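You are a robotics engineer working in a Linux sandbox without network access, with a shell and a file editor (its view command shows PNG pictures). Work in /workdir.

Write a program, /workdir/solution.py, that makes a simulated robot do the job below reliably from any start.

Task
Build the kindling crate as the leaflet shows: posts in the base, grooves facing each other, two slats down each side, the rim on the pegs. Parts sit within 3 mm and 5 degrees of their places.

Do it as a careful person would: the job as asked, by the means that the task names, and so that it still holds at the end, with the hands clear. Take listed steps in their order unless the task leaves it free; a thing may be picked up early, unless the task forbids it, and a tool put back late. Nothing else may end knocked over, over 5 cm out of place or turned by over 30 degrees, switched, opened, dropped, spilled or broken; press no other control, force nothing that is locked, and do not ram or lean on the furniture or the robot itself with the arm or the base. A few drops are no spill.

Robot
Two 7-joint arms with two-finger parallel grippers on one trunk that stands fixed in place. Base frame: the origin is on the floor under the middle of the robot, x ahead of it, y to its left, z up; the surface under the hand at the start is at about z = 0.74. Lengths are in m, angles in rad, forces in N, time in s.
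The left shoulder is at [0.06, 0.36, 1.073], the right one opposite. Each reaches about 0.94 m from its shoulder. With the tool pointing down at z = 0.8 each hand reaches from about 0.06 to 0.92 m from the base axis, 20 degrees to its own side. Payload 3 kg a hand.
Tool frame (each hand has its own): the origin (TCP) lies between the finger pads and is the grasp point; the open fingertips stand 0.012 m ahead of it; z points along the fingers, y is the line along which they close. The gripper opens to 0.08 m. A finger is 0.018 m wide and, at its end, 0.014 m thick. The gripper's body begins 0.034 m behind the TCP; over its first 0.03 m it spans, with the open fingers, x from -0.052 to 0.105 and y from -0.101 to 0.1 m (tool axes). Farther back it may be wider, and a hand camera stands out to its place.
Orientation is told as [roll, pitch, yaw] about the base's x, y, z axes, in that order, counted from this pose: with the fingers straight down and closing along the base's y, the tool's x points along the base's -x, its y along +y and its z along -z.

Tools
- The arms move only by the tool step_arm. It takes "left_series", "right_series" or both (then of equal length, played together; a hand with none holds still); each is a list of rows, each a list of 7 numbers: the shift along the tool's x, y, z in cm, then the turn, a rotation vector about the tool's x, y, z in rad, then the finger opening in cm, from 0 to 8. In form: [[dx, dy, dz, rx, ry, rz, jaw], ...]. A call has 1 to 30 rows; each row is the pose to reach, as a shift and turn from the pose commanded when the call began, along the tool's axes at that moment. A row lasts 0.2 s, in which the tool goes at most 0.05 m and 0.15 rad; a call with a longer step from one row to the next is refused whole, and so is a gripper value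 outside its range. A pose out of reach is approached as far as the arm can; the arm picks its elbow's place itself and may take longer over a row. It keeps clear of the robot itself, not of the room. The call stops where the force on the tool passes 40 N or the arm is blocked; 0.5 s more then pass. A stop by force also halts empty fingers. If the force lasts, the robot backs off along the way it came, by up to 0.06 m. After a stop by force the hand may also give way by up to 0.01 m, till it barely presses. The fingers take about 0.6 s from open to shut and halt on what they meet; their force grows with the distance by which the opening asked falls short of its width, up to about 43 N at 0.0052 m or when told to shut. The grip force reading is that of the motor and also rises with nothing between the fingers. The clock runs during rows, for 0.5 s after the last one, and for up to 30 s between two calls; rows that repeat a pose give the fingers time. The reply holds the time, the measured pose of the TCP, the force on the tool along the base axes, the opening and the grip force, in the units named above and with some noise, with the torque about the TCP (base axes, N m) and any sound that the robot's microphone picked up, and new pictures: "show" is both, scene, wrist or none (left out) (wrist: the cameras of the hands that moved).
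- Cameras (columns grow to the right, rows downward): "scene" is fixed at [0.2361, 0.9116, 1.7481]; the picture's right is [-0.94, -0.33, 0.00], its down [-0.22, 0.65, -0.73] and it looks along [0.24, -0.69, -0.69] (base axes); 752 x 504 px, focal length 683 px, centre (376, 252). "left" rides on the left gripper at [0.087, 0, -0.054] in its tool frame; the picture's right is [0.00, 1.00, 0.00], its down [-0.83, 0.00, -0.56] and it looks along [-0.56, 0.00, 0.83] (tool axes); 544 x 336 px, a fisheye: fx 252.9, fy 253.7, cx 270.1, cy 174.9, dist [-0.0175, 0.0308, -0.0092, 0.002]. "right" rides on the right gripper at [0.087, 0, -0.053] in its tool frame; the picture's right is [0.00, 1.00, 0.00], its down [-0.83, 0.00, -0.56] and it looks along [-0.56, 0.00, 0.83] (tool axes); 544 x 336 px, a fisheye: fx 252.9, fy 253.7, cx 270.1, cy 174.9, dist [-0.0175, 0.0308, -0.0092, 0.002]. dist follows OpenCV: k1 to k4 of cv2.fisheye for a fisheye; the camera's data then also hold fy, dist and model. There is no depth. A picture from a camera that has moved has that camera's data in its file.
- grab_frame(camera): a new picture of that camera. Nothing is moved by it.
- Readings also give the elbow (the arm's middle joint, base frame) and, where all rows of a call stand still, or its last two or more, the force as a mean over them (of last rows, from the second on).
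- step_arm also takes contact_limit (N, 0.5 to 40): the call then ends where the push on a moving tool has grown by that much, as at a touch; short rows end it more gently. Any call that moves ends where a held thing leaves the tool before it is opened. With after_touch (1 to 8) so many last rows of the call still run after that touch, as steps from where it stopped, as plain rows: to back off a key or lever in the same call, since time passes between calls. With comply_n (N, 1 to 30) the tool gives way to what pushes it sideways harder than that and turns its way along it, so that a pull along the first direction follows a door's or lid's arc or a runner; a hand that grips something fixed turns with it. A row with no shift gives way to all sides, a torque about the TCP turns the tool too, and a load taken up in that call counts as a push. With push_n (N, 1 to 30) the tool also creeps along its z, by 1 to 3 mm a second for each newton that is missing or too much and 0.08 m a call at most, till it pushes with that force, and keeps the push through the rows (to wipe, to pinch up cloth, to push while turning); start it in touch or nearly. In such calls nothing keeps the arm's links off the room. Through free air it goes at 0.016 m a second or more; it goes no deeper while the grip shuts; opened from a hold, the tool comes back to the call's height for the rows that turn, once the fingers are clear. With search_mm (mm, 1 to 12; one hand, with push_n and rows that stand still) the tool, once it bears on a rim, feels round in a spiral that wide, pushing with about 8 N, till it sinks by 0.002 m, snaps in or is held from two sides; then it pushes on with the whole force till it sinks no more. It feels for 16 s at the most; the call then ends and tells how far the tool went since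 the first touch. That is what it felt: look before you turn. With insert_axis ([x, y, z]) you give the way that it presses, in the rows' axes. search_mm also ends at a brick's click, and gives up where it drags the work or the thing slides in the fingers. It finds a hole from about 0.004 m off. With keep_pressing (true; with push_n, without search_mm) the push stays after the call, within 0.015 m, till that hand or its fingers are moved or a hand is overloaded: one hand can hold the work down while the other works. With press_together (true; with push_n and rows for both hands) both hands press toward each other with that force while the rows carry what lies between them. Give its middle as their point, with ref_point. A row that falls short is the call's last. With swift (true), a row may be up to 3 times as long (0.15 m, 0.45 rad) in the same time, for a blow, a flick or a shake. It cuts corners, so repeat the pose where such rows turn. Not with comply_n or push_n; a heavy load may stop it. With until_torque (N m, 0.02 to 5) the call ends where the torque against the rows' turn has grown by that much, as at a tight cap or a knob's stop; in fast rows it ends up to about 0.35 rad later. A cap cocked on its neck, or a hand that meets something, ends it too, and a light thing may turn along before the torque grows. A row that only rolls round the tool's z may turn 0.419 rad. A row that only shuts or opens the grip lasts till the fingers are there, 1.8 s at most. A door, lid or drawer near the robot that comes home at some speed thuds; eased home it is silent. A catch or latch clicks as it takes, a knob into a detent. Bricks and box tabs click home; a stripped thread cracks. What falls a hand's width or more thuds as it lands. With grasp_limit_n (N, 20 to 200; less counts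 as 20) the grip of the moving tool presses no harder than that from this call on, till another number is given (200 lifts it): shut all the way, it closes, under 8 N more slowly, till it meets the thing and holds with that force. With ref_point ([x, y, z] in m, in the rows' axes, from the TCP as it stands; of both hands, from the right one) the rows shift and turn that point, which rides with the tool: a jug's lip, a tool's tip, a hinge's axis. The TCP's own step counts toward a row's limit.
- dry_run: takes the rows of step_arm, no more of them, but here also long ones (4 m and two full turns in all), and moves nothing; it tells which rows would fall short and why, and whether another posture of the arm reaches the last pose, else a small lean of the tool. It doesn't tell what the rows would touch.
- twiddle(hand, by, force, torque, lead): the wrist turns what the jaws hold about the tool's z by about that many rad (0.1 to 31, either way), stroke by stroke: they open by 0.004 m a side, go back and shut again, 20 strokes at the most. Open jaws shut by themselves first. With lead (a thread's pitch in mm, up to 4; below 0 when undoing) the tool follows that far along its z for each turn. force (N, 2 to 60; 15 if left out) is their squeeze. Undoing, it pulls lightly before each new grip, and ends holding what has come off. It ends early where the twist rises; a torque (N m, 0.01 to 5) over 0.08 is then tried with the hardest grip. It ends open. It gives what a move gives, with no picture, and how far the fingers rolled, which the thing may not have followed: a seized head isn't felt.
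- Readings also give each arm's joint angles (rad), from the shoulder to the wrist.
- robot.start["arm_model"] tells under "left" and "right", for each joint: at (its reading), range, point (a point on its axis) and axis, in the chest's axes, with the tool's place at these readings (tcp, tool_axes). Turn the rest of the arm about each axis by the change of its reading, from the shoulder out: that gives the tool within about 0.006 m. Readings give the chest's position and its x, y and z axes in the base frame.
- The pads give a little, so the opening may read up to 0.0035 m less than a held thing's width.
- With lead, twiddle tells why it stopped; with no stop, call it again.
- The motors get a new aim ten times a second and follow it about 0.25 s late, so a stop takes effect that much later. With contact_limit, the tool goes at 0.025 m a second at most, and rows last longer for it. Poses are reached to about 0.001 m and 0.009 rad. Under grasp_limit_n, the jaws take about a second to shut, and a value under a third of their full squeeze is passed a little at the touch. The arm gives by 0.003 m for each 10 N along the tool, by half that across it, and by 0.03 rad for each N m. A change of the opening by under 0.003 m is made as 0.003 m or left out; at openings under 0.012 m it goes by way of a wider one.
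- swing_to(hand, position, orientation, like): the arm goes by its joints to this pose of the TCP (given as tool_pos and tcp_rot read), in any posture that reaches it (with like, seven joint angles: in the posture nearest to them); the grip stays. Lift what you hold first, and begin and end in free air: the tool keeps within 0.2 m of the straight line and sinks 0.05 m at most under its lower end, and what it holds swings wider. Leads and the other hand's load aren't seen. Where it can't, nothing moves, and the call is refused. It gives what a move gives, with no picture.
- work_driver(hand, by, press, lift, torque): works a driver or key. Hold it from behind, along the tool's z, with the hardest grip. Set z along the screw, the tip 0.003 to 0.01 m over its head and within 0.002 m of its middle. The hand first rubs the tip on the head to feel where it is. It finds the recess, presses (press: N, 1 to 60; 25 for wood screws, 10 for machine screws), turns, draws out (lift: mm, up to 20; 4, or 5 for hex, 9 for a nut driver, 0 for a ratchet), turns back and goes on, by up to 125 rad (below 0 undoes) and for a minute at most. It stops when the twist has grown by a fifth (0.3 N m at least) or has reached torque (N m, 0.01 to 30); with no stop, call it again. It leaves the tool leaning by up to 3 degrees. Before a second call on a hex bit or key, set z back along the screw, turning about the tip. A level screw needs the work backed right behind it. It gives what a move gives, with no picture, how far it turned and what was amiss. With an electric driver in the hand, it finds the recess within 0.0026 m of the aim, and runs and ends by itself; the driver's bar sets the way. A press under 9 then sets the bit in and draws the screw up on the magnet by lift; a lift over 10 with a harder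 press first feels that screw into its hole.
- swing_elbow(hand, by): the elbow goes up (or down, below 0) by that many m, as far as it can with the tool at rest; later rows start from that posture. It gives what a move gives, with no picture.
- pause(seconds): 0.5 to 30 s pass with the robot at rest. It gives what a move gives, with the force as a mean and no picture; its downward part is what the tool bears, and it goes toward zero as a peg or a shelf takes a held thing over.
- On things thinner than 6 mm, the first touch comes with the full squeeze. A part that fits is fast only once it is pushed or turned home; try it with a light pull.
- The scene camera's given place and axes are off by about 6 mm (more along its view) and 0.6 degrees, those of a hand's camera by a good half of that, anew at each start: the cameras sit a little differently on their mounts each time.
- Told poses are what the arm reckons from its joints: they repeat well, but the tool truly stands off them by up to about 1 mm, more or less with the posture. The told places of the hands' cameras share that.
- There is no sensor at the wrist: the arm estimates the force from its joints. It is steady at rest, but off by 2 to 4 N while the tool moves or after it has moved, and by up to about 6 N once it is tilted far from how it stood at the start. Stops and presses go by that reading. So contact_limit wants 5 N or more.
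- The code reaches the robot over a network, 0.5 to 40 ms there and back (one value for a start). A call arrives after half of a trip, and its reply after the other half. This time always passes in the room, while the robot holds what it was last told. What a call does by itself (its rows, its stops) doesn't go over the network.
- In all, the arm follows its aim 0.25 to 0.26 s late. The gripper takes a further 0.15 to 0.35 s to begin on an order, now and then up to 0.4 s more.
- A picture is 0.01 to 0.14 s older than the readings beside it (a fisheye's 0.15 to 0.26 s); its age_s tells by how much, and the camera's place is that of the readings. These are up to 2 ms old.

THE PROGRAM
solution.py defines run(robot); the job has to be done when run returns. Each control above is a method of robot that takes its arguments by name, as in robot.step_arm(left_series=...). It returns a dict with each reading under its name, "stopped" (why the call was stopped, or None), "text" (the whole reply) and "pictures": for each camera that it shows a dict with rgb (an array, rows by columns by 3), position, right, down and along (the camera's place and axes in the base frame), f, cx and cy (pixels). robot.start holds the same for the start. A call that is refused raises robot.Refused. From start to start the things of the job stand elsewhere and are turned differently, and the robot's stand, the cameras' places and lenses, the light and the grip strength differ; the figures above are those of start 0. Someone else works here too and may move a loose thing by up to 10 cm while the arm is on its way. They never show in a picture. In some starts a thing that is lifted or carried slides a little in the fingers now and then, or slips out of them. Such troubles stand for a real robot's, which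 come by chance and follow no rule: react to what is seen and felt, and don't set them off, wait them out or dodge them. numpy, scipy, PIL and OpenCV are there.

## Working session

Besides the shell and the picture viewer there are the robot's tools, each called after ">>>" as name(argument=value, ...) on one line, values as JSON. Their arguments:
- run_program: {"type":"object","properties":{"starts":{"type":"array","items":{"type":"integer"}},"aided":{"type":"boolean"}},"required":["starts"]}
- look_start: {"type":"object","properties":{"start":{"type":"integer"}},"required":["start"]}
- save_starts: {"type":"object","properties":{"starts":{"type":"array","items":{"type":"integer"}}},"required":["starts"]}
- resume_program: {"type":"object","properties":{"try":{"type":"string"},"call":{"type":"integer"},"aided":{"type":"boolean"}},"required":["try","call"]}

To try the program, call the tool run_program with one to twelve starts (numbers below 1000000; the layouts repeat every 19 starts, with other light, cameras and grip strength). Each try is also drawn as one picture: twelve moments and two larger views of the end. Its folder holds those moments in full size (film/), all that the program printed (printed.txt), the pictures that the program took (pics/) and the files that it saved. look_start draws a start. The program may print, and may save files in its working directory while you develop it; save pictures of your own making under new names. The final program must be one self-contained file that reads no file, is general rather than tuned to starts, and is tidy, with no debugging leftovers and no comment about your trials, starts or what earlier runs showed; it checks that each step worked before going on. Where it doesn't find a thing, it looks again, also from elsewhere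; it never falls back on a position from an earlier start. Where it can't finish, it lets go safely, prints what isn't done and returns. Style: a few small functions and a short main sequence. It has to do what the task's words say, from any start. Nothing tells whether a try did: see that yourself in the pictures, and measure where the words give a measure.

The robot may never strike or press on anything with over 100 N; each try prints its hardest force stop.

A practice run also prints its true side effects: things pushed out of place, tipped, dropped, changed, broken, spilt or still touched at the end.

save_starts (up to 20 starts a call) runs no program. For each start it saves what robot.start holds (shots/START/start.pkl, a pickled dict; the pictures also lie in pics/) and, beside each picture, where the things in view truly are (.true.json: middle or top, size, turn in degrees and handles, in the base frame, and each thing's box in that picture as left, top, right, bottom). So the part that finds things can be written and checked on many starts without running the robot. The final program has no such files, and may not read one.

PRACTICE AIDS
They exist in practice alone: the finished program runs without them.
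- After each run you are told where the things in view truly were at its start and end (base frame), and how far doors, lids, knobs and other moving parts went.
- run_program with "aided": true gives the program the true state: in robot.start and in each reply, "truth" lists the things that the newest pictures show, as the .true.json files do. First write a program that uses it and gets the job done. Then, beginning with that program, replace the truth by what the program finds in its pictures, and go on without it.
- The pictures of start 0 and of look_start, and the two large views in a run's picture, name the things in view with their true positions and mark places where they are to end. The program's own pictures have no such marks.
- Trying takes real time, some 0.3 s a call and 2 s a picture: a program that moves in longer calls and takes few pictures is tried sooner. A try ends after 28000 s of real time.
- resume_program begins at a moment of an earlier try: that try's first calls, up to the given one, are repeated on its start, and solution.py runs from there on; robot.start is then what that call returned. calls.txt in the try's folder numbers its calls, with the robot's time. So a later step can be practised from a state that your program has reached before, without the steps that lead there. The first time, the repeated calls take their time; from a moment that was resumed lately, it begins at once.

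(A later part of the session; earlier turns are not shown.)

```bash
cd /workdir && cat src/40_hand.py src/50_plan.py
```

```text
# ---------------------------------------------------------------- the hands

BRISK, STEADY, GENTLE, CREEP = 0.045, 0.02, 0.005, 0.0015  # metres a row
TOUCH = 11  # newtons
EMPTY = 5 * MM
ELBOW_UP = [-0.6, -0.48, 0, 2.47, 0, 1.14, -0.79]  # the joints with the hand at home


def eased(length, pace):
    """Shares of a way, one a row, that begin and end softly."""
    count = int(np.ceil(1.5 * length / pace))
    shares = np.arange(1, count + 1) / max(count, 1)
    return shares * shares * (3 - 2 * shares)


class Hand:
    """One arm with its gripper and its camera."""

    def __init__(self, robot, name, side):
        self.robot, self.name, self.side = robot, name, side
        self.shoulder = robot.start["chest position"] + np.array([0.06, 0.36 * side, 0])
        self.home = self.from_polar([0.6 * side, 0.4, 1.1, 0, 0, 0])
        self.mount, self.cast = MOUNT, colour_cast(robot.start["pictures"][name])
        self.letdowns = []
        self.read(robot.start)
        self.aim, self.jaw = self.tool, 0.08
        self.load, self.load_width, self.load_shots, self.tries = None, 0, [], 0

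    def read(self, reply):
        turn = Rotation.from_euler("xyz", reply[f"{self.name}_tcp_rot"]).as_rotvec()
        self.tool = pose(reply[f"{self.name}_tool_pos"], turn) @ DOWN
        self.opening = reply[f"{self.name}_gripper_width"]
        self.wound_up = abs(reply[f"{self.name}_joint angles"][2]) > 0.5

    def lost_hold(self):
        return abs(self.opening - self.load_width) > 4 * MM

    def to_polar(self, tools):
        """Heading and distance from the shoulder, height, two tilts, and the wrist's twist from mid-range."""
        x, y = (tools[..., :2, 3] - self.shoulder[:2]).T
        heading = np.arctan2(y, x)
        turn = Rotation.from_euler("z", -heading) * Rotation.from_matrix((tools @ DOWN)[..., :3, :3])
        yaw = 2 * np.arctan2(*turn.as_quat().T[2:])
        tilt = (turn * Rotation.from_euler("z", -yaw)).as_rotvec().T
        twist = (yaw + self.side * np.pi / 4 + np.pi) % (2 * np.pi) - np.pi
        return np.array([heading, np.hypot(x, y), tools[..., 2, 3], tilt[0], tilt[1], twist])

    def from_polar(self, polar):
        heading, distance, z, *tilt, twist = polar
        return (pose((*self.shoulder[:2], z), (0, 0, heading)) @ pose((distance, 0, 0), (*tilt, 0))
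                @ spin(twist - self.side * np.pi / 4) @ DOWN)

    def wrists(self, tools):
        """Where the middle of the wrist is at these poses of the tool."""
        along = tools[:, :3, 2]
        outward = tools[:, :3, 3] - 0.207 * along - self.shoulder
        return self.shoulder + outward - 0.088 * unit(outward - dots(outward, along)[:, None] * along)

    def strain(self, tools):
        """A cost that grows near the arm's limits and where it has failed before; infinite out of reach."""
        span = norm(self.wrists(tools) - self.shoulder, axis=1)
        slack = np.array([(0.708 - span) / 0.03, (span - 0.232) / 0.03, (2.7 - abs(self.to_polar(tools)[5])) / 0.4,
                          (0.25 + self.side * tools[:, 1, 3]) / 0.2, (-tools[:, 2, 2] - 0.55) / 0.1])
        wariness = sum(norm((tools - failed)[:, :3] * (1, 1, 1, 5), axis=(1, 2)) < 0.3 for failed in self.letdowns)
        return np.where((slack < 0).any(0), np.inf, (np.clip(1 - slack, 0, 1) ** 2).sum(0) + wariness)

    def arc(self, start, goal):
        """Poses, one a row, along a way that bends round the shoulder."""
        first, way = self.to_polar(start), self.to_polar(goal) - self.to_polar(start)
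        length = norm(way[:3] * (first[1] + max(way[1], 0), 1, 1))
        angle = abs(way[0]) + norm(way[3:])
        return [self.from_polar(first + share * way) for share in eased(max(length, angle / 3), BRISK)]

    def follow(self, poses, **options):
        """Runs through the poses. False if it was to stop at a touch, and did."""
        for first in range(0, len(poses), 20):
            leg = poses[first:first + 20]
            steps = [offset(pose(), inv(self.aim) @ goal) for goal in leg]
            rows = [np.r_[100 * step[:3], step[3:], 100 * self.jaw].tolist() for step in steps]
            reply = self.robot.step_arm(**{f"{self.name}_series": rows}, **options)
            self.read(reply)
            if reply["stopped"] and options:
                self.aim = min([self.aim, *leg], key=lambda goal: norm((goal - self.tool) * (1, 1, 1, 30))).copy()
                self.aim[:3, 3] = self.tool[:3, 3]
                return False
            if reply["stopped"] or not near(self.tool, leg[-1], (12 if options else 5) * MM, 0.04):
                self.aim = self.tool
                self.letdowns += [] if reply["stopped"] else leg[-1:]
                raise Setback(reply["stopped"] or f"the {self.name} hand fell short")
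            self.aim = leg[-1]
            if options and self.tool[2, 3] > self.aim[2, 3] + 2.5 * MM:
                return False
        return True

    def move(self, goal, pace=BRISK, rest=0, **options):
        """Goes straight to the goal and rests there for so many rows."""
        way = offset(self.aim, goal)
        count = int(max(norm(way[:3]), norm(way[3:]) / 3) / pace) + 1
        return self.follow([nudged(self.aim, way * (k + 1) / count) for k in range(count)] + [goal] * rest, **options)

    def unwind(self):
        """At home, brings the elbow back up; it wanders off as the hand goes to and fro."""
        turn = Rotation.from_matrix((self.home @ DOWN)[:3, :3]).as_euler("xyz")
        self.read(self.robot.swing_to(hand=self.name, position=self.home[:3, 3].tolist(),
                                      orientation=turn.tolist(), like=ELBOW_UP))
        self.aim = self.tool

    def set_jaw(self, jaw):
        self.jaw = jaw
        self.follow([self.aim] * 2)

    def shot(self):
        """Takes a picture, and trims the aim by where the camera tells that the tool really is."""
        shot = Shot(self, self.robot.grab_frame(camera=self.name)["pictures"][self.name], self.opening)
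        self.aim = nudged(self.aim, offset(self.aim, shot.tool) * np.repeat([0.6, 0.2], 3))
        return shot


# ---------------------------------------------------------------- planning

@dataclass(eq=False)
class Grasps:
    """The ways to grip a shape: tool poses in its frame, the widths gripped, and what speaks against each."""
    tools: np.ndarray
    widths: np.ndarray
    costs: np.ndarray


JAW_GAP = 14 * MM
HANDLING = 4


def post_grasps():
    """Grasps from the peg's end, and across a post that lies."""
    for quarter, tilt in product(QUARTERS, (-45, -20, 0, 15, 30, 45, 53)):
        yield quarter @ pose((0, 0, 0.033 - abs(tilt) * 1e-4)) @ pitch(tilt), 0.036, abs(tilt - 3) / 30
    for quarter, z, tilt in product(QUARTERS, (-0.03, 0, 0.025), (60, 90, 120, -60, -90, -120)):
        yield quarter @ pose((0, 0, z)) @ pitch(tilt), 0.036, abs(abs(tilt) - 90) / 40 + 15 * abs(z)


def slat_grasps(half):
    """Grasps from the upper edge; then those that take a flat slat, by way of its end, back onto its edge."""
    shifts = [side * x for x in (4 * MM, 9 * MM, 16 * MM, 26 * MM, 0.7 * half, half - 9 * MM) for side in (1, -1)]
    best_tilt = 20 if half > 0.07 else 0
    for x, z, tilt in product(shifts, (0.007, 0.012, 0.018), (-45, -30, -15, 0, 10, 20, 30, 45)):
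        yield pose((x, 0, z)) @ pitch(tilt), 0.012, abs(tilt - best_tilt) / 30 + 15 * abs(x) + 60 * (z - 0.007)
    for side, tilt in product((1, -1), (-45, 45)):
        yield pose((side * (half - 14 * MM), 0, 0.006)) @ pitch(tilt), 0.012, 2
    for quarter, (x, width), tilt in product(QUARTERS[::2], ((0, 0.032), (half - 8 * MM, 0.044)), (-45, -20, 0, 20, 45)):
        yield roll(-90) @ quarter @ pose((x, 0, 0.0085 + abs(tilt) * 5e-5)) @ pitch(tilt), width, abs(tilt) / 30 + 9 * x


def rim_grasps():
    for k, x, tilt in product(range(4), (-0.03, 0, 0.03), (-20, 0, 20, 35)):
        across = (0.069, 0.104)[k % 2]
        for side in (1, -1):
            where = QUARTERS[k] @ pose((x, side * across, 0.006 + abs(tilt) * 1e-4))
            yield where @ pitch(tilt), 0.036, abs(tilt - 20) / 40 + 20 * abs(x) + 0.8 * (k % 2)


def base_grasps():
    """Pinches of the thin wall between a socket and the edge."""
    for side, quarter in product((1, -1), QUARTERS):
        x, y = (0.1, 0.0835) if abs(quarter[0, 0]) > 0.5 else (0.1185, 0.065)
        yield pose((x, y * side, 0.011)) @ quarter, 0.0105, 0


@cache
def grasps_of(shape):
    """All grasps at which nothing but the pads touches the part."""
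    kept = []
    listed = {POST: post_grasps(), RIM: rim_grasps(), BASE: base_grasps()}
    for tool, width, cost in listed.get(shape, slat_grasps(shape.half[0])):
        if not shape.holds(carry(tool @ DOWN, hand_skin(width + JAW_GAP)), 2 * MM).any():
            kept.append((tool @ DOWN, width, cost + HANDLING))
    return Grasps(*map(np.array, zip(*kept)))


def twins(shape, where):
    """The poses at which a part looks just the same."""
    turns = [pose()] if shape is POST else QUARTERS[::2] + [pitch(180), roll(180)] * (shape in (LONG, SHORT))
    return [where @ turn for turn in turns]


class Terrain:
    """How high things stand on the bench, as maps with growing margins round them."""

    def __init__(self, fixtures, parts):
        tops = np.maximum(fixtures, heights(parts))
        self.maps = {margin: grown(tops, margin * MM) + BENCH_Z for margin in (0, 3, 9, 24)}
        self.maps[100] = cv2.dilate(tops, np.ones((61, 61), np.uint8)) + BENCH_Z

    def headroom(self, points, margin):
        """How far the points stay above all that stands within the margin of them."""
        cells = np.clip(((points[..., :2] - MAP_CORNER) / CELL + 0.5).astype(int), 0, np.array(MAP_SIZE) - 1)
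        return points[..., 2] - self.maps[margin][cells[..., 0], cells[..., 1]]

    def crowding(self, hand, tools, opening):
        """A cost that grows as the hand nears other things, and is infinite where it would touch."""
        skin, wrists = carry_each(tools, hand_skin(opening)), hand.wrists(tools)
        forearm = np.stack([wrists, wrists + 0.12 * unit(hand.shoulder - wrists)], 1)
        elbow_room = self.headroom(forearm, 100).min(1)
        tips = skin[..., 2] < BENCH_Z + 8 * MM
        cost = sum(price * ((self.headroom(skin, margin) < np.where(tips, 0, above * MM)).any(1))
                   for margin, above, price in ((3, 2, 2.0), (9, 6, 0.7), (24, 8, 0.2)))
        touching = (self.headroom(skin, 0).min(1) < 0.5 * MM) | (elbow_room < 0.065)
        return np.where(touching, np.inf, cost + 2 * (elbow_room < 0.085))

    def costs(self, hand, grasps, where, gap=JAW_GAP):
        """What it costs this hand to use each of the grasps on a part at this pose."""
        tools = where @ grasps.tools
        costs = hand.strain(tools) + hand.strain(raised(tools, 0.14))
        for width in set(grasps.widths):
            live = np.isfinite(costs) & (grasps.widths == width)
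            if live.any():
                costs[live] += self.crowding(hand, tools[live], width + gap)
        return costs

    def free_spots(self, radius):
        """The roomiest spots on the bench, if they are at least so wide, each with a cost."""
        room = CELL * cv2.distanceTransform((self.maps[0] < BENCH_Z + MM).astype(np.uint8), cv2.DIST_L2, 5)
        inland = (abs(MAP[..., 0] - 0.53) < 0.23) & (abs(MAP[..., 1]) < 0.5) & (room > radius)
        worth = np.where(inland, np.minimum(room, 0.13) + 0.1 - 0.1 * norm(MAP - (0.5, 0), axis=2), 0)
        for _ in range(7):
            cell = np.unravel_index(worth.argmax(), MAP_SIZE)
            if worth[cell] > 0:
                yield MAP[cell], 10 * (0.23 - worth[cell])
            worth[norm(MAP - MAP[cell], axis=2) < 0.12] = 0


@dataclass(eq=False)
class Stop:
    """A pose at which a part can be put down, and what it costs to get it into the crate from there."""
    pose: np.ndarray
    onward: float = 0
    slot: Slot = None


def waystations(shape, hands, goals, terrain, later):
    """Stops on the bench where the part can be gripped anew, or by the other hand."""
    grasps = grasps_of(shape)
    rests = {POST: [pitch(90) @ quarter for quarter in QUARTERS], RIM: []}.get(shape, [pitch(90), pitch(-90), roll(90)])
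    stops = []
    for rest in (pose(), *rests):
        radius = norm(carry(rest, shape.corners)[:, :2], axis=1).max() + 8 * MM
        stops += [Stop(resting(shape, pose((*spot, 0), (0, 0, k * np.pi / 4)) @ rest), cost + 3 * (rest[2, 2] < 0.5))
                  for (spot, cost), k in product(later.free_spots(radius), range(8))]
    costs = np.array([[later.costs(hand, grasps, stop.pose) for hand in hands] for stop in stops]
                     + [[terrain.costs(hand, grasps, goal.pose) for hand in hands] for goal in goals])
    onward = np.r_[np.full(len(stops), np.inf), [goal.onward for goal in goals]]
    for _ in range(3):
        carrying = (costs + onward[:, None, None]).min(0) + grasps.costs
        onward[:len(stops)] = (costs + carrying).min((1, 2))[:len(stops)] + [stop.onward for stop in stops]
    return [Stop(stop.pose, cost) for stop, cost in zip(stops, onward) if np.isfinite(cost)]


def laybys(part, terrain):
    """Stops at which a held part is put down just as it hangs in the fingers."""
    return [Stop(resting(part.shape, pose((*spot, 0)) @ quarter @ DOWN @ part.pose), cost + 10 * HANDLING)
            for (spot, cost), quarter in product(terrain.free_spots(norm(part.shape.half)), QUARTERS)]


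@dataclass(eq=False)
class Pick:
    """A way to pick a part up: the tool's pose in the part's frame, and the part's pose once gripped."""
    cost: float
    part: Part = None
    hand: Hand = None
    tool: np.ndarray = None
    gripped: np.ndarray = None
    width: float = 0
    opening: float = 0


def tippings(shape, where):
    """The poses into which the closing pads can tip a part about its length, each with the angle."""
    yield where, 0
    if shape is POST and abs(where[2, 2]) < 0.5:
        yield from ((where @ spin(np.radians(lean)), abs(lean)) for lean in (20, -20))
    if shape in (LONG, SHORT) and where[2, 2] > 0.99:
        pivot = pose((0, 0, 0.011))
        yield from ((where @ pivot @ roll(lean) @ inv(pivot), abs(lean)) for lean in (18, -18, 33, -33))


def best_pick(part, hands, terrain, stops=None):
    """The cheapest way to pick the part up for one of the stops."""
    grasps, picks = grasps_of(part.shape), []
    for hand in hands:
        onward = np.min([terrain.costs(hand, grasps, stop.pose) + stop.onward for stop in stops or []]
                        + [np.full(len(grasps.costs), 0 if stops is None else np.inf)], axis=0)
        for where, lean in (tipped for twin in twins(part.shape, part.pose) for tipped in tippings(part.shape, twin)):
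            gap = JAW_GAP + min(lean * 0.4, 10) * MM
            costs = terrain.costs(hand, grasps, where, gap) + grasps.costs + onward + lean / 5
            k = costs.argmin()
            picks.append(Pick(costs[k], part, hand, inv(part.pose) @ where @ grasps.tools[k], inv(grasps.tools[k]),
                              grasps.widths[k], grasps.widths[k] + gap))
    return min(picks, key=lambda pick: pick.cost)
```

```bash
cd /workdir && cat src/60_job.py src/70_work.py src/80_main.py
```

```text
# ---------------------------------------------------------------- looking round

class Job:
    """The hands, and all that is known about the bench."""

    def __init__(self, robot):
        self.hands = [Hand(robot, "left", 1), Hand(robot, "right", -1)]
        self.base = Part(BASE, pose())
        self.parts = [self.base]
        self.fixtures = np.zeros(MAP_SIZE, np.float32)
        self.stale = True
        self.outlooks = cycle((0, -1.2, 0.9))

    def holder(self):
        return next((hand for hand in self.hands if hand.load), None)

    def seat(self, slot):
        return self.base.pose @ slot.place

    def loose(self):
        return [part for part in self.parts[1:] if not part.slot and not part.held]

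    def open_slots(self, course):
        return [slot for slot in course if all(part.slot is not slot for part in self.parts)]

    def due(self):
        """The open slots of the lowest course that is not complete."""
        return next(filter(None, map(self.open_slots, COURSES)), [])

    def walls(self):
        return [Part(slot.shape, self.seat(slot)) for course in COURSES[:3] for slot in course]

    def terrain(self, without=None, built=False):
        """The bench without one part; as it is, or as if the crate's walls were built."""
        return Terrain(self.fixtures, [part for part in self.parts if part is not without] + self.walls() * built)


def travel(job, hand, goal, rest=4):
    """Goes to the goal, or to above it, high enough to pass over posts and the leaflet."""
    for other in job.hands:
        if other is not hand and goal is not hand.home and not near(other.aim, other.home, 0.1, 0.3):
            park(job, other)
    skin = hand_skin(0.04)
    if hand.load:
        skin = np.r_[skin, carry(hand.load.pose, hand.load.shape.points)]
    way = np.array([hand.aim, *hand.arc(hand.aim, goal)])
    terrain = Terrain(np.maximum(job.fixtures, 0.128), job.parts)
    needed = way[:, 2, 3] + 0.02 - terrain.headroom(carry_each(way, skin), 24).min(1)
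    bends = [at_height(end, max(z, end[2, 3]))
             for end, z in ((hand.aim, 0), (hand.aim, needed.max()), (goal, needed.max()), (goal, needed[-1]))]
    hand.follow([row for leg in pairwise(bends) for row in hand.arc(*leg)] + bends[-1:] * rest)


def park(job, hand):
    travel(job, hand, hand.home, 0)
    if hand.wound_up:
        hand.unwind()


def view(job, hand, tool):
    """A shot from this pose of the tool, drawn in toward the shoulder if it is out of reach."""
    if hand.wound_up and not hand.load and not near(hand.aim, tool, 0.2, np.pi):
        park(job, hand)
    polar = hand.to_polar(tool)
    polar[5] = np.clip(polar[5], -2.4, 2.4)
    tools = np.array([hand.from_polar(polar + share * (np.r_[0, 0.5, polar[2:]] - polar))
                      for share in np.linspace(0, 1, 21)])
    travel(job, hand, tools[hand.strain(tools).argmin()])
    return hand.shot()


def facing(point, yaw, tilt, distance):
    """The tool's pose at which its camera looks at the point."""
    camera = spin(yaw) @ pitch(tilt) @ DOWN @ MOUNT
    camera[:3, 3] = point - distance * camera[:3, 2]
    return camera @ inv(MOUNT)


def overview(job, yaw):
    """Shots of the whole bench."""
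    spots = ((0.42, 0.45, 14), (0.68, 0.45, 6), (0.68, 0.15, 6), (0.42, 0.15, 14))
    return [view(job, hand, pose((x, y * hand.side, 1.08), (0, 0, yaw * hand.side)) @ pitch(tilt) @ DOWN)
            for hand in job.hands for x, y, tilt in spots]


def find_base(job, solid):
    for where, score in likely_poses(BASE, solid):
        if score > 0.5:
            job.base.pose = max(twins(RIM, where), key=lambda twin: twin[:3, 0] @ job.base.pose[:3, 0])
            return
    raise Setback("the base was not found")


def calibrate(job, hand, shots):
    """Finds how the camera sits on the hand, from shots of the base; adds its own to them."""
    middle = job.base.pose[:3, 3] * (1, 0.5, 1)
    middle[0] = min(middle[0], 0.62)
    shots += [view(job, hand, facing(middle, yaw * hand.side, tilt, 0.28))
              for yaw, tilt in ((-1.7, 17), (-0.5, 0), (-0.5, 29), (0.9, 17))]
    own = [shot for shot in shots if shot.hand is hand]
    hand.mount = hand.mount @ fit([job.base], own[-6:], (), COARSE, LARGE_MOVE, MOUNT_PLAY)
    for shot in own:
        shot.remount()
    if support(job.base, own[-4:]) < DOUBTFUL:
        hand.mount = MOUNT
        raise Setback("the base does not look as it should")


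def adopt(job, slot, shots):
    """If the shots show a part sitting in the slot, counts it as built in."""
    part = Part(slot.shape, job.seat(slot), LET_GO, job.base, slot)
    fit([part], shots, job.parts)
    if agreement([part], shots, job.parts) < 0.5 or not near(part.local, slot.place, 3 * MM, 0.08):
        return False
    part.local, part.play = slot.place, IN_CRATE
    job.parts.append(part)
    return True


def sort_out(job, shots):
    """Finds in the shots the base and every part that is neither built in nor held."""
    if support(job.base, best_shots(job.base, shots), job.parts) < DOUBTFUL:
        find_base(job, carve(shots)[0])
    for hand in job.hands[::-1]:
        if hand.mount is MOUNT:
            calibrate(job, hand, shots)
    refit(job.base, best_shots(job.base, shots), job.parts)
    for part in job.loose():
        if refit(part, best_shots(part, shots), job.parts) < SURE:
            job.parts.remove(part)
    solid, bare = carve(shots)
    for shape in KIT:
        find(shape, solid * (job.fixtures == 0), shots, job.parts)
    for slot in job.due():
        if lacking(slot.shape, job.parts):
            adopt(job, slot, best_shots(job.base, shots))
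    if not job.fixtures.any():
        job.fixtures = fixtures_round(bare, job.parts)


def take_stock(job):
    """Looks over the whole bench; from other sides too, while a part is missing."""
    for _ in range(3):
        sort_out(job, overview(job, next(job.outlooks)))
        if len(job.parts) == sum(KIT.values()):
            break
    job.stale = False


# ---------------------------------------------------------------- picking up

def confirm(job, part, shots):
    expected = part.pose
    if refit(part, shots, job.parts, drift=SMALL_MOVE) < DOUBTFUL or not near(part.pose, expected, 8 * MM, 0.15):
        raise Setback(f"a {part.shape.name} is not where it was")


def grip(job, pick):
    """Measures the part on the way down to it, and shuts the fingers on it."""
    hand, part = pick.hand, pick.part
    hand.jaw = pick.opening
    hand.letdowns.append(part.pose @ pick.tool)
    lookouts = np.array([part.pose @ pick.tool @ pose((0, aside, -0.11)) for aside in (0.08, -0.08)])
    shots = [view(job, hand, lookouts[hand.strain(lookouts).argmin()])]
    confirm(job, part, shots)
    travel(job, hand, part.pose @ pick.tool, 0)
    top = carry(part.pose, part.shape.corners)[:, 2].max()
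    hand.move(at_height(part.pose @ pick.tool, top + 0.03), STEADY, rest=4)
    shots.append(hand.shot())
    confirm(job, part, shots)
    hand.move(at_height(part.pose @ pick.tool, top + 0.02))
    if not hand.move(part.pose @ pick.tool, GENTLE, contact_limit=TOUCH):
        raise Setback(f"the fingers met something over a {part.shape.name}")
    hand.set_jaw(0)
    if not -5 * MM < hand.opening - pick.width < 2 * MM:
        hand.set_jaw(pick.opening)
        raise Setback(f"the fingers missed a {part.shape.name}")
    hand.letdowns.pop()


def pick_up(job, pick):
    """Grips the part, notes how it sits in the fingers, and lifts it."""
    grip(job, pick)
    hand, part = pick.hand, pick.part
    hand.load, hand.load_width, hand.load_shots, hand.tries = part, hand.opening, [hand.shot()], 0
    stood = inv(hand.load_shots[0].tool) @ part.pose
    expected = nudged(pick.gripped, offset(inv(pick.tool), stood) * (1, 0, 1, 0, 1, 0))
    part.held, part.pose, part.play = True, expected, IN_FINGERS[part.shape]
    fit([part], hand.load_shots, job.parts, COARSE[2:])
    hand.move(raised(hand.aim, 0.03), 0.01)
    if abs(stood[1, :3]).max() < 0.99 or not near(part.pose, expected, 2.5 * MM, 0.05):
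        inspect_load(job, hand)


def has_slid(job, hand, shot, slack=1.5):
    """Whether the held part's edges have moved by more pixels than the slack since it was measured."""
    _, pixels, normals, outline = seen_edges(hand.load, shot, shot.camera, job.parts, CREASES)
    across = abs(normals[:, 1]) > 0.7
    for earlier in hand.load_shots:
        before, clarity = edge_gaps(earlier, pixels, normals, outline, 2.5)
        (gaps, here), (_, nearby) = (edge_gaps(shot, pixels + before[:, None] * normals, normals, outline, reach)
                                     for reach in (slack + 0.5, 12))
        moved = clarity * ((abs(gaps) > slack) | (here < 0.2)) * (outline | (nearby > 0.5))
        if moved[across].sum() < 0.3 * clarity[across].sum() + 0.2 and moved.sum() <= 0.5 * clarity.sum():
            return False
    return True


def inspect_load(job, hand):
    """Shows the held part to the other hand's camera, to find how it has slid or swung on the pads."""
    other, part, expected = job.hands[hand is job.hands[0]], hand.load, hand.load.pose
    own = view(job, hand, pose((0.5, 0.08 * hand.side, 0.97)) @ pitch(10) @ DOWN)
    lookout = facing(hand.aim[:3, 3] - (0, 0, 0.03), hand.side * np.pi / 2, -28, 0.34)
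    other.jaw = 0.08
    other.follow(other.arc(other.aim, lookout) + [lookout] * 4)
    side = other.shot()
    side.tool = own.tool
    part.play, hiding = SLID, [gripper(hand.opening)]
    swings = [pitch(angle * sign) @ part.pose for angle, sign in product((12, 25, 40, 60, 80), (1, -1))]
    refit(part, [side], hiding, swings)
    fit([part], [side, own], hiding, COARSE[2:], OTHER_HAND)
    part.play = IN_FINGERS[part.shape]
    hand.load_shots = [own] + hand.load_shots * bool(near(part.pose, expected, 1.5 * MM, 0.02))


def check_load(job, hand, shot):
    """Measures the held part anew. A slat shows only its top edge, so the other hand has to look if it slid."""
    part = hand.load
    if hand.lost_hold():
        raise Setback(f"a {part.shape.name} slipped out of the fingers")
    if part.play is EDGE_ON:
        known = not has_slid(job, hand, shot)
    else:
        sunk = [inv(shot.tool) @ raised(shot.pose_of(part), -depth * MM) for depth in (5, 10)]
        known = refit(part, [shot], job.parts, sunk) > DOUBTFUL or not has_slid(job, hand, shot)
    if not known:
        hand.load_shots.append(shot)
        raise Snag(f"a {part.shape.name} slid in the fingers")
    fit([part], [shot], job.parts)


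# ---------------------------------------------------------------- putting down

# The corner that leads a part into its slot (mm), and how far the part pitches and rolls toward it (degrees).
LEADS = {POST: ((10.5, 10.5, -63), 15, 15), LONG: ((88, 6, -22), 2.2, 27), SHORT: ((53, 6, -22), 3.5, 27),
         RIM: ((0, 0, 0), 0, 0)}
# That corner's way from over the opening (mm), with the shares of the pitch and the roll that are left.
ENTRY = np.array([[-2, -2.5, 8, 1, 1], [-2, -2.5, -3, 1, 1], [2.2, -2.5, -3, 1, 1], [2.2, -2.5, -3, 0, 1],
                  [0, 1.2, -3, 0, 1], [0, 2, -3, 0, 0], [0, 0, -3, 0, 0], [0, 0, -10, 0, 0]])


def way_in(slot, sides):
    """Poses in the slot's frame: one corner dips in and finds two walls, and the part is righted along them."""
    corner, full_pitch, full_roll = LEADS[slot.shape]
    corner = np.multiply(corner, (*sides, 1)) * MM
    steps = np.concatenate([np.linspace(*leg, 7) for leg in pairwise(ENTRY)])
    return np.array([pose(corner + np.r_[np.sign(corner[:2]) * (x, y), z] * MM + (0, 0, slot.depth))
                     @ pitch(sides[0] * full_pitch * pitched) @ roll(-sides[1] * full_roll * rolled) @ pose(-corner)
                     for x, y, z, pitched, rolled in steps])


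def holding_cost(terrain, hand, where):
    """What it costs to bring the held part to this pose."""
    grasp = Grasps(inv(hand.load.pose)[None], np.round([hand.opening], 3), np.zeros(1))
    return terrain.costs(hand, grasp, where)[0]


def measure_crate(job, shots):
    posts = [part for part in job.parts if part.slot in SOCKETS]
    for post in posts:
        post.local = post.slot.place
    fit([job.base, *posts], shots, job.parts, COARSE[2:])
    if agreement([job.base, *posts], shots, job.parts) < 0.45:
        raise Setback("the crate is not where it was")


def lower_in(job, hand, way, home):
    """Feels the part along its way in and slides it home; False if it catches."""
    if not hand.follow(way + way[-1:] * 3, contact_limit=TOUCH):
        return False
    shot = hand.shot()
    if has_slid(job, hand, shot, 4):
        hand.load_shots.append(shot)
        return False
    if hand.move(raised(home, 0.005), GENTLE, contact_limit=TOUCH):
        hand.move(raised(home, -0.5 * MM), CREEP, contact_limit=TOUCH)
    return hand.tool[2, 3] < home[2, 3] + 5.5 * MM


def let_go(job, hand, where):
    """Opens the fingers and lifts them off the part; returns shots of it from two sides."""
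    part = hand.load
    hand.set_jaw(hand.opening + JAW_GAP)
    hand.load, part.held, part.pose, part.play = None, False, where, ON_BENCH
    hand.move(raised(hand.aim, 0.03), 0.01)
    over = hand.aim
    return [view(job, hand, over @ pose((0, aside, -0.06))) for aside in (0.08, -0.08)]


def insert(job, hand, stop):
    """Puts the held part into its slot, and checks that it sits there."""
    part, slot, terrain = hand.load, stop.slot, job.terrain()
    turn = pose(turn=offset(pose(), inv(job.seat(slot)) @ stop.pose)[3:])
    way = min((way_in(slot, sides) @ turn for sides in product((1, -1), (1, -1))),
              key=lambda way: holding_cost(terrain, hand, job.seat(slot) @ way[7]))
    seated = slot.place @ turn @ inv(part.pose)
    aside, above = (-0.17, 0.08) if slot.shape is RIM else (0.035, 0.04)
    shots = [view(job, hand, job.base.pose @ pose((*aside * unit(seated[:2, 3]), slot.depth + above)) @ seated)]
    check_load(job, hand, shots[-1])
    measure_crate(job, shots)
    travel(job, hand, job.seat(slot) @ way[0] @ inv(part.pose), 0)
    hand.move(job.seat(slot) @ way[0] @ inv(part.pose), STEADY, rest=4)
    shots.append(hand.shot())
    check_load(job, hand, shots[-1])
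    measure_crate(job, shots)
    home = raised(job.seat(slot), hang(slot)) @ turn @ inv(part.pose)
    if not lower_in(job, hand, list(job.seat(slot) @ way @ inv(part.pose)), home):
        hand.move(at_height(hand.aim, home[2, 3] + slot.depth + 0.02), GENTLE)
        hand.letdowns.append(job.seat(slot) @ way[7] @ inv(part.pose))
        raise Snag(f"a {part.shape.name} caught on its way in")
    shots = let_go(job, hand, job.seat(slot) @ turn)
    measure_crate(job, shots)
    job.parts.remove(part)
    if not adopt(job, slot, shots):
        raise Setback(f"a {part.shape.name} does not sit in its place")


def set_down(job, hand, stop):
    """Stands the held part on a free spot of the bench."""
    part = hand.load
    travel(job, hand, stop.pose @ inv(part.pose), 0)
    hand.move(raised(stop.pose, 0.03) @ inv(part.pose), STEADY, rest=4)
    check_load(job, hand, hand.shot())
    if hand.move(raised(stop.pose, 0.006) @ inv(part.pose), GENTLE, contact_limit=TOUCH):
        hand.move(raised(stop.pose, -0.7 * MM) @ inv(part.pose), CREEP, contact_limit=TOUCH)
    confirm(job, part, let_go(job, hand, stop.pose))


# ---------------------------------------------------------------- the order of work

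PATIENCE = 14


def site_cost(job, where):
    """How hard the hardest slat's place is to reach with the base at this pose."""
    tools = [np.array(twins(RIM, raised(where @ slot.place, 0.02))) @ DOWN for slot in COURSES[1]]
    return max(min(hand.strain(both).min() for hand in job.hands) for both in tools)


def draw_base_in(job):
    """If the hands cannot reach all round the base, slides it a little nearer."""
    terrain, base = job.terrain(job.base), job.base
    shifts = [pose((-far * np.cos(angle), far * np.sin(angle), 0))
              for far, angle in product((0.042, 0.03), np.radians([0, 20, -20, 40, -40]))]
    for goal in (shift @ base.pose for shift in shifts):
        clear = terrain.headroom(carry(raised(goal, 2 * MM), BASE.points), 3).min() > 0
        if clear and site_cost(job, goal) < site_cost(job, base.pose) - 0.6:
            pick = best_pick(base, job.hands, terrain, [Stop(goal)])
            if np.isfinite(pick.cost):
                grip(job, pick)
                pick.hand.move(goal @ pick.tool, GENTLE, contact_limit=2 * TOUCH)
                pick.hand.set_jaw(pick.opening)
                base.pose = goal
                return confirm(job, base, [view(job, pick.hand, facing(goal[:3, 3], 0, 15, 0.3))])


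def goals_for(job, shape):
    """The next open places in the crate for a part of this shape."""
    slots = next(filter(None, ([slot for slot in job.open_slots(course) if slot.shape is shape] for course in COURSES)))
    return [Stop(where, 0, slot) for slot in slots for where in twins(shape, raised(job.seat(slot), hang(slot)))]


def detours_for(job, part):
    return waystations(part.shape, job.hands, goals_for(job, part.shape), job.terrain(part), job.terrain(part, True))


def shut_in(job, part):
    """Whether the crate's walls, once built, would leave no room to grip the part."""
    walls = Terrain(job.fixtures, [job.base, *job.walls()])
    return part.shape is not POST and not np.isfinite(best_pick(part, job.hands, walls).cost)


def choose_pick(job, slots):
    """First any part that would be shut in; else the one that is the easiest to bring to one of the slots."""
    def cheapest(parts, stops_for):
        picks = [best_pick(part, job.hands, job.terrain(part), stops_for(part)) for part in parts]
        return min([Pick(np.inf), *picks], key=lambda pick: pick.cost)

    rescue = cheapest([part for part in job.loose() if shut_in(job, part)], lambda part: detours_for(job, part))
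    if np.isfinite(rescue.cost):
        return rescue
    due = [part for part in job.loose() if any(slot.shape is part.shape for slot in slots)]
    pick = cheapest(due, lambda part: goals_for(job, part.shape))
    if pick.cost > 2.5 * HANDLING:
        pick = min(pick, cheapest(due, lambda part: detours_for(job, part)), key=lambda pick: pick.cost)
    if not np.isfinite(pick.cost):
        raise Setback("no part that is needed can be gripped")
    return pick


def deliver(job, hand, slots):
    """Puts the held part into one of the slots or, if it must wait or be gripped anew, on the bench."""
    terrain = job.terrain()

    def cost(stop):
        return holding_cost(terrain, hand, stop.pose) + stop.onward

    stops = [goal for goal in goals_for(job, hand.load.shape) if goal.slot in slots]
    if all(cost(stop) > HANDLING for stop in stops):
        stops += detours_for(job, hand.load) + laybys(hand.load, terrain)
    stop = min(stops, key=cost)
    if not np.isfinite(cost(stop)):
        raise Setback(f"there is no room to put a {hand.load.shape.name} down")
    (insert if stop.slot else set_down)(job, hand, stop)


def abandon(job, hand):
    """Lowers whatever still hangs in the fingers onto the bench, and lets go of it."""
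    if hand.opening > EMPTY:
        spots = [spot for spot, _ in job.terrain().free_spots(0.03)]
        over = pose((*spots[0] - hand.aim[:2, 3], 0.06)) @ hand.aim if spots else hand.aim
        travel(job, hand, over)
        hand.move(at_height(over, BENCH_Z + 0.02), GENTLE, contact_limit=TOUCH)
    job.parts.remove(hand.load)
    hand.load, job.stale = None, True
    hand.set_jaw(hand.opening + JAW_GAP)


def recover(job):
    """After a setback, finds out what is in the fingers and what is on the bench."""
    if hand := job.holder():
        hand.read(hand.robot.pause(seconds=1.5))
        (abandon if hand.lost_hold() else inspect_load)(job, hand)
    if job.stale:
        take_stock(job)


def work_on(job):
    """Moves one part toward its place. A part that keeps catching is put down to be gripped anew."""
    if not job.holder():
        if job.due() == SOCKETS:
            draw_base_in(job)
        pick_up(job, choose_pick(job, job.due()))
    hand = job.holder()
    hand.tries += 1
    deliver(job, hand, job.due() if hand.tries <= 4 else [])


def fill_one(job):
    """Works until one more slot is filled; False if that keeps failing."""
    slots = job.due()
    for _ in range(PATIENCE):
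        try:
            recover(job)
            if job.due() == slots:
                work_on(job)
        except Setback as setback:
            print(f"Trying again: {setback}.")
            job.stale |= not isinstance(setback, Snag)
        if job.due() != slots:
            return True
    return False


def run(robot):
    job = Job(robot)
    while job.due() and fill_one(job):
        pass
    for hand in job.hands:
        park(job, hand)
```

```bash
cd /workdir && cat dev/hs.py dev/hall.sh dev/dr.py dev/hd.py dev/hook.py dev/ed.py
```

```text
from dr import *
m=load()
for r,k,T,miss,false in cases(sys.argv[1],m):
    if len(sys.argv)>2 and k!=int(sys.argv[2]): continue
    _,shots,parts=r.get(k);fx=[x for x in r.rec if x['kind']=='stock'][0]['fixtures'].astype(np.float32)
    shots=shots[:8] if k%2 else shots[8:]
    known=[p for p in parts if p.pose[2,2]>.99 and min(np.linalg.norm(p.pose[:3,3]-t['centre']) for t in T)<.006]
    todo=[t for t in T if min(np.linalg.norm(p.pose[:3,3]-t['centre']) for p in known)>.006]
    solid=m.carve(shots)[0]*(fx==0);t0=time.time();out=[]
    for s in (m.RIM,m.LONG,m.SHORT,m.POST,m.RIM,m.LONG,m.SHORT):
        while m.lacking(s,known):
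            ok=m.find_stray(s,solid,shots,known,fx);tr,sc=m.find_stray.log
            err=lambda w:min([np.linalg.norm(w[:3,3]-t['centre'])*1000 for t in todo if t['name'].endswith(s.name)]+[999])
            v,w=max(tr,key=lambda x:x[0])
            out.append('%s %s %.2f e%.1f (wrong %.2f right %.2f)'%(s.name[:5],'ok' if ok and err(w)<4 else 'FALSE' if ok else 'MISS',v,err(w),max([a for a,b in tr if err(b)>6]+[0]),max([a for a,b in tr if err(b)<6]+[-1])))
            if not ok: break
    print(r.dir[-2:],k,'%.0fs'%(time.time()-t0),'; '.join(out),flush=True)
export OMP_NUM_THREADS=1; cd /workdir/dev; (timeout 570 python hs.py '019_start4[0-8]' > /tmp/h1.txt 2>&1 & (timeout 570 sh -c "python hs.py '019_start49'; python hs.py '019_start5*'") > /tmp/h2.txt 2>&1; wait); cat /tmp/h1.txt /tmp/h2.txt | sed 's/wrong //g;s/right //g;s/0\././g'; for w in ok MISS FALSE; do cat /tmp/h[12].txt | grep -o " $w " | wc -l; done | xargs
from rp import *
def cases(pat='019_*',m=None):
    for d in sorted(glob.glob('/workdir/runs/'+pat)):
        r=Run(os.path.basename(d),m);m=r.m
        for k,x in enumerate(r.rec):
            if x['kind']=='drop':
                T={}
                for i,_ in x['shots']:
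                    for t in r.meta[i]['truth']:
                        if t['name'] in NAMES and not any(np.linalg.norm(np.subtract(c,t['centre']))<.004 for c in T): T[tuple(t['centre'])]=t
                miss=[t for c,t in T.items() if min(np.linalg.norm(o[1][:3,3]-c) for o in x['others'])>.0025]
                false=[o for o in x['others'] if min(np.linalg.norm(o[1][:3,3]-c) for c in T)>.0025]
                yield r,k,list(T.values()),miss,false
if __name__=='__main__':
    for r,k,T,miss,false in cases():
        print(r.dir[-2:],k,len(T),'miss',[(t['name'][-9:],t['centre'],t['tilt']) for t in miss],'FALSE'*bool(false),[(o[0],o[1][:3,3].round(3).tolist()) for o in false] or '')
from dr import *
m=load()
want=[tuple(map(int,a.split(':'))) for a in sys.argv[1:]];ims=[]
for st,kk in want:
  for r,k,T,miss,false in cases('019_start%d'%st,m):
    if k!=kk: continue
    _,shots,parts=r.get(k);fx=[x for x in r.rec if x['kind']=='stock'][0]['fixtures'].astype(np.float32)
    allshots=shots;shots=shots[:8] if k%2 else shots[8:]
    known=[p for p in parts if min(np.linalg.norm(p.pose[:3,3]-t['centre']) for t in T)<.007]
    t=[t for t in miss if 'post' in t['name'] and t['centre'][2]>.77][0]
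    best=0
    for y in range(0,180,15):
        p=m.Part(m.POST,m.pose(t['centre'],(0,0,np.radians(t['yaw']+y)))@m.pitch(t['tilt']),m.ASKEW);s=m.refit(p,m.best_shots(p,allshots),known)
        if s>best: best,q=s,p
        if s>.6: break
    solid=m.carve(shots)[0]*(fx==0);bench=m.grown(fx,.012)==0;maps=[m.clues(s,known,bench) for s in shots]
    wood = bench & (np.maximum(solid[:2].min(0), solid[2:4].min(0)) > 0.8);sp=m.MAP[m.grown(np.uint8(wood), .018) > 0]
    P=m.scattered(m.POST,sp,m.Terrain(fx,known));top=m.breed(m.POST,P,shots,maps)
    G=m.gaussian_filter
    def sc(P,b,a=1):
        s=sum(m.likeness(m.POST,P,sh,ar*a,b*(G(e,b)-G(e,3*b))) for sh,(ar,e) in zip(shots,maps));return s[0]/(s[1]+300)
    print(st,k,'sup %.2f'%best,'area %.2f'%(len(sp)*9e-6),'true b3,b1.2,edges only',sc(q.pose[None],3),sc(q.pose[None],1.2),sc(q.pose[None],1.2,0),'pct',np.percentile(sc(P[::10],3),[90,99,99.9]))
    print('   top',sc(top,1.2),sc(top,1.2,0),top[[0,3,7],:3,3].round(2).tolist())
    ims+=[draw(m,s,[q]+[m.Part(m.POST,w) for w in top[[0,7]]],1) for s in m.best_shots(q,shots)[-2:]]
mont(ims,2,'../view/a.png')


# ======== dev hook
import time as _time, pickle as _pickle, traceback as _tb, builtins as _b
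np.set_printoptions(precision=2, suppress=True, linewidth=200)
_L = open('log.txt', 'w'); _S = dict(n=0, t=0, truth=None, pics=0); _REC = []; _META = {}
def _log(*a):
    _b.print('[%d %.0fs]' % (_S['n'], _S['t']), *a, file=_L, flush=True)
def print(*a):
    _log('PRINT', *a); _b.print('[%d]' % _S['n'], *a)
def _o(a, b): return np.round(offset(a, b) * 1000, 1)
def _p(a): return '(%.4f %.4f %.4f | %.1f %.1f %.1f)' % (*a[:3, 3], *Rotation.from_matrix(a[:3, :3]).as_euler('xyz', degrees=True))
class _Robot:
    def __init__(s, r): s.r = r; s.start = r.start; s.Refused = r.Refused
    def __getattr__(s, k):
        def f(**kw):
            _S['n'] += 1
            o = getattr(s.r, k)(**kw)
            _S['t'] = o.get('t', _S['t']); _S['last'] = o if 't' in o else _S.get('last')
            if o.get('truth'): _S['truth'] = o['truth']
            if o.get('stopped'): _log('STOPPED', o['stopped'])
            for l in o['text'].split('\n'):
                if not l.startswith(('left_', 'right_', 'chest', 't:', 'left joints allow', 'right joints allow')) and l != 'taken' and l.strip(): _log('TEXT', l[:200])
            if 'sound' in o: _log('SOUND', o['sound'])
            if 'contact_limit' in kw:
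                h = 'left' if 'left_series' in kw else 'right'
                _log('   guarded', len(kw[h + '_series']), 'pos', o[h + '_tool_pos'], 'F', o[h + '_ft_force'], 'w', o[h + '_gripper_width'])
            return o
        return f
_si = Shot.__init__
def _shot_init(s, hand, picture, opening):
    _si(s, hand, picture, opening); _S['pics'] += 1; s.id = _S['pics']
    _META[s.id] = dict({k: v for k, v in picture.items() if k != 'rgb'}, hand=hand.name, opening=opening, cast=hand.cast, call=_S['n'], truth=_S['truth'], aim=hand.aim, read=hand.tool)
Shot.__init__ = _shot_init
def _snap(p): return (p.shape.name, p.pose.copy(), p.play, p.held, bool(p.slot))
def _wrap(name, before=None, after=None):
    f = globals()[name]
    def g(*a, **k):
        c = before(*a, **k) if before else None
        r = None
        try:
            r = f(*a, **k); return r
        finally:
            if after: after(c, r, *a, **k)
    globals()[name] = g
def _rb(part, shots, others, *a, **k):
    _REC.append(dict(kind='refit', n=_S['n'], part=_snap(part), shots=[(s.id, s.hand.mount) for s in shots], others=[_snap(o) for o in others if o is not part])); return part.pose
def _ra(c, r, part, shots, *a, **k):
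    _REC[-1]['out'] = part.pose
    if not _S.get('quiet'): _log('  refit#%d' % (len(_REC) - 1), part.shape.name, 'held' if part.held else '', [s.id for s in shots], 'sup %.2f' % (r or 0), _o(c, part.pose))
_wrap('refit', _rb, _ra)
def _cb(job, shots, *a):
    _REC.append(dict(kind='crate', n=_S['n'], shots=[(s.id, s.hand.mount) for s in shots], others=[_snap(o) for o in job.parts])); return job.base.pose
def _ca(c, r, job, shots, *a):
    _REC[-1]['outs'] = [_snap(o) for o in job.parts]
    fr = [job.base] + [p for p in job.parts if p.slot in SOCKETS]
    h = np.concatenate([edge_hits(p, shots, job.parts)[0] for p in fr])
    _log('  crate#%d' % (len(_REC) - 1), [s.id for s in shots], 'hits %.2f/%d' % (h.mean(), len(h)), _o(c, job.base.pose), *[_o(p.slot.place, p.local)[[0, 1, 5]] for p in fr[1:]])
_wrap('measure_crate', _cb, _ca)
def _sb(job, *a): _S['quiet'] = True; _S['job'] = job; _log('TAKE STOCK from shot', _S['pics'] + 1)
def _sa(c, r, job, *a):
    _S['quiet'] = False
    _REC.append(dict(kind='stock', n=_S['n'], others=[_snap(o) for o in job.parts], fixtures=job.fixtures.astype(np.float16), mounts=[h.mount for h in job.hands]))
    for p in job.parts:
        if not p.slot: _log('   ', p.shape.name, _p(p.pose), 'held' * p.held)
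    _log('    stock#%d mounts' % (len(_REC) - 1), *[_o(MOUNT, h.mount) for h in job.hands])
_wrap('take_stock', _sb, _sa)
_wrap('grip', lambda job, k: _log('PICK', k.part.shape.name, _p(k.part.pose), k.hand.name, 'cost %.1f' % k.cost, 'grasp', _p(k.tool @ DOWN), _S['last'][k.hand.name + '_joint angles'][:3]),
      lambda c, r, job, k: _log('  gripped w', k.hand.opening, 'F', _S['last'][k.hand.name + '_gripper_force']))
_wrap('insert', lambda job, h, s: _log('INSERT', s.slot.shape.name, s.slot.place[:3, 3] * 1000, h.name, 'polar', h.to_polar(s.pose @ inv(h.load.pose))))
_wrap('set_down', lambda job, h, s: _log('SET DOWN', h.load.shape.name, _p(s.pose), h.name, 'onward %.1f' % s.onward))
def _ha(c, r, job, hand, shot, *a):
    _, px, nm, ol = seen_edges(hand.load, shot, shot.camera, [], CREASES)
    (a, cl), (b, _) = (edge_gaps(s, px, nm, ol, 5) for s in (hand.load_shots[0], shot)); k = (abs(nm[:, 1]) > .7) & (cl > .5)
    _REC.append(dict(kind='slid', n=_S['n'], part=_snap(hand.load), out=hand.load.pose, shots=[(s.id, s.hand.mount) for s in (hand.load_shots[0], shot)], others=[]))
    _log('  slid#%d' % (len(_REC) - 1), r, [hand.load_shots[0].id, shot.id], k.sum(), np.percentile(abs(b - a)[k], [30, 65, 90]) if k.any() else '')
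_wrap('has_slid', None, _ha)
_wrap('inspect_load', lambda job, h: h.load.pose, lambda c, r, job, h: _log('  INSPECT', _o(c, h.load.pose), _truth(h)))
_wrap('adopt', lambda job, sl, shots: _REC.append(dict(kind='adopt', n=_S['n'], part=_snap(Part(sl.shape, job.seat(sl))), out=job.seat(sl), shots=[(s.id, s.hand.mount) for s in shots], others=[_snap(o) for o in job.parts])),
      lambda c, r, job, sl, shots: _log('  adopt#%d' % (len(_REC) - 1), r, _S.get('agr')))
_wrap('agreement', None, lambda c, r, parts, *a: _S.update(agr='%.2f %s' % (r, _o(parts[0].slot.place, parts[0].local) if parts[0].slot else '')))
def _truth(h):
    T = [t for t in _S['truth'] or [] if h.load and t['name'].endswith(h.load.shape.name)]
    if not T: return ''
    t = min(T, key=lambda t: norm(t['centre'] - h.tool[:3, 3])); w = h.tool @ h.load.pose
    return 'true-est %s tilt %s/%.1f' % (np.round((carry(inv(h.tool), np.array(t['centre'])) - h.load.pose[:3, 3]) * 1000, 1), t['tilt'], np.degrees(np.arccos(abs(w[2, 2]))))
_wrap('check_load', None, lambda c, r, job, h, s: _log('     load', _truth(h)))
_un = Hand.unwind
Hand.unwind = lambda s: (_log('  UNWIND', s.name, _S['last'][s.name + '_joint angles']), _un(s), _log('      ', _S['last'][s.name + '_joint angles']))
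PATIENCE = 8
_run = run
def run(robot):
    t0 = _time.time(); c0 = _time.process_time()
    try: _run(_Robot(robot))
    except Exception: print(_tb.format_exc()[-900:])
    finally:
        _b.print('calls', _S['n'], 'pics', _S['pics'], 'real %.0f cpu %.0f' % (_time.time() - t0, _time.process_time() - c0), 'seated', sum(bool(p.slot) for p in _S['job'].parts))
        _pickle.dump((_META, _REC), open('rec.pkl', 'wb'))
def sub(p,*pairs):
    p='/workdir/'+p;s=open(p).read()
    for a,b in zip(pairs[::2],pairs[1::2]):
        if isinstance(a,tuple):
            i=s.index(a[0]);j=s.index(a[1],i) if a[1] else len(s);s=s[:i]+b+s[j:]
        else:
            assert a in s,(p,a);s=s.replace(a,b)
    open(p,'w').write(s)
```

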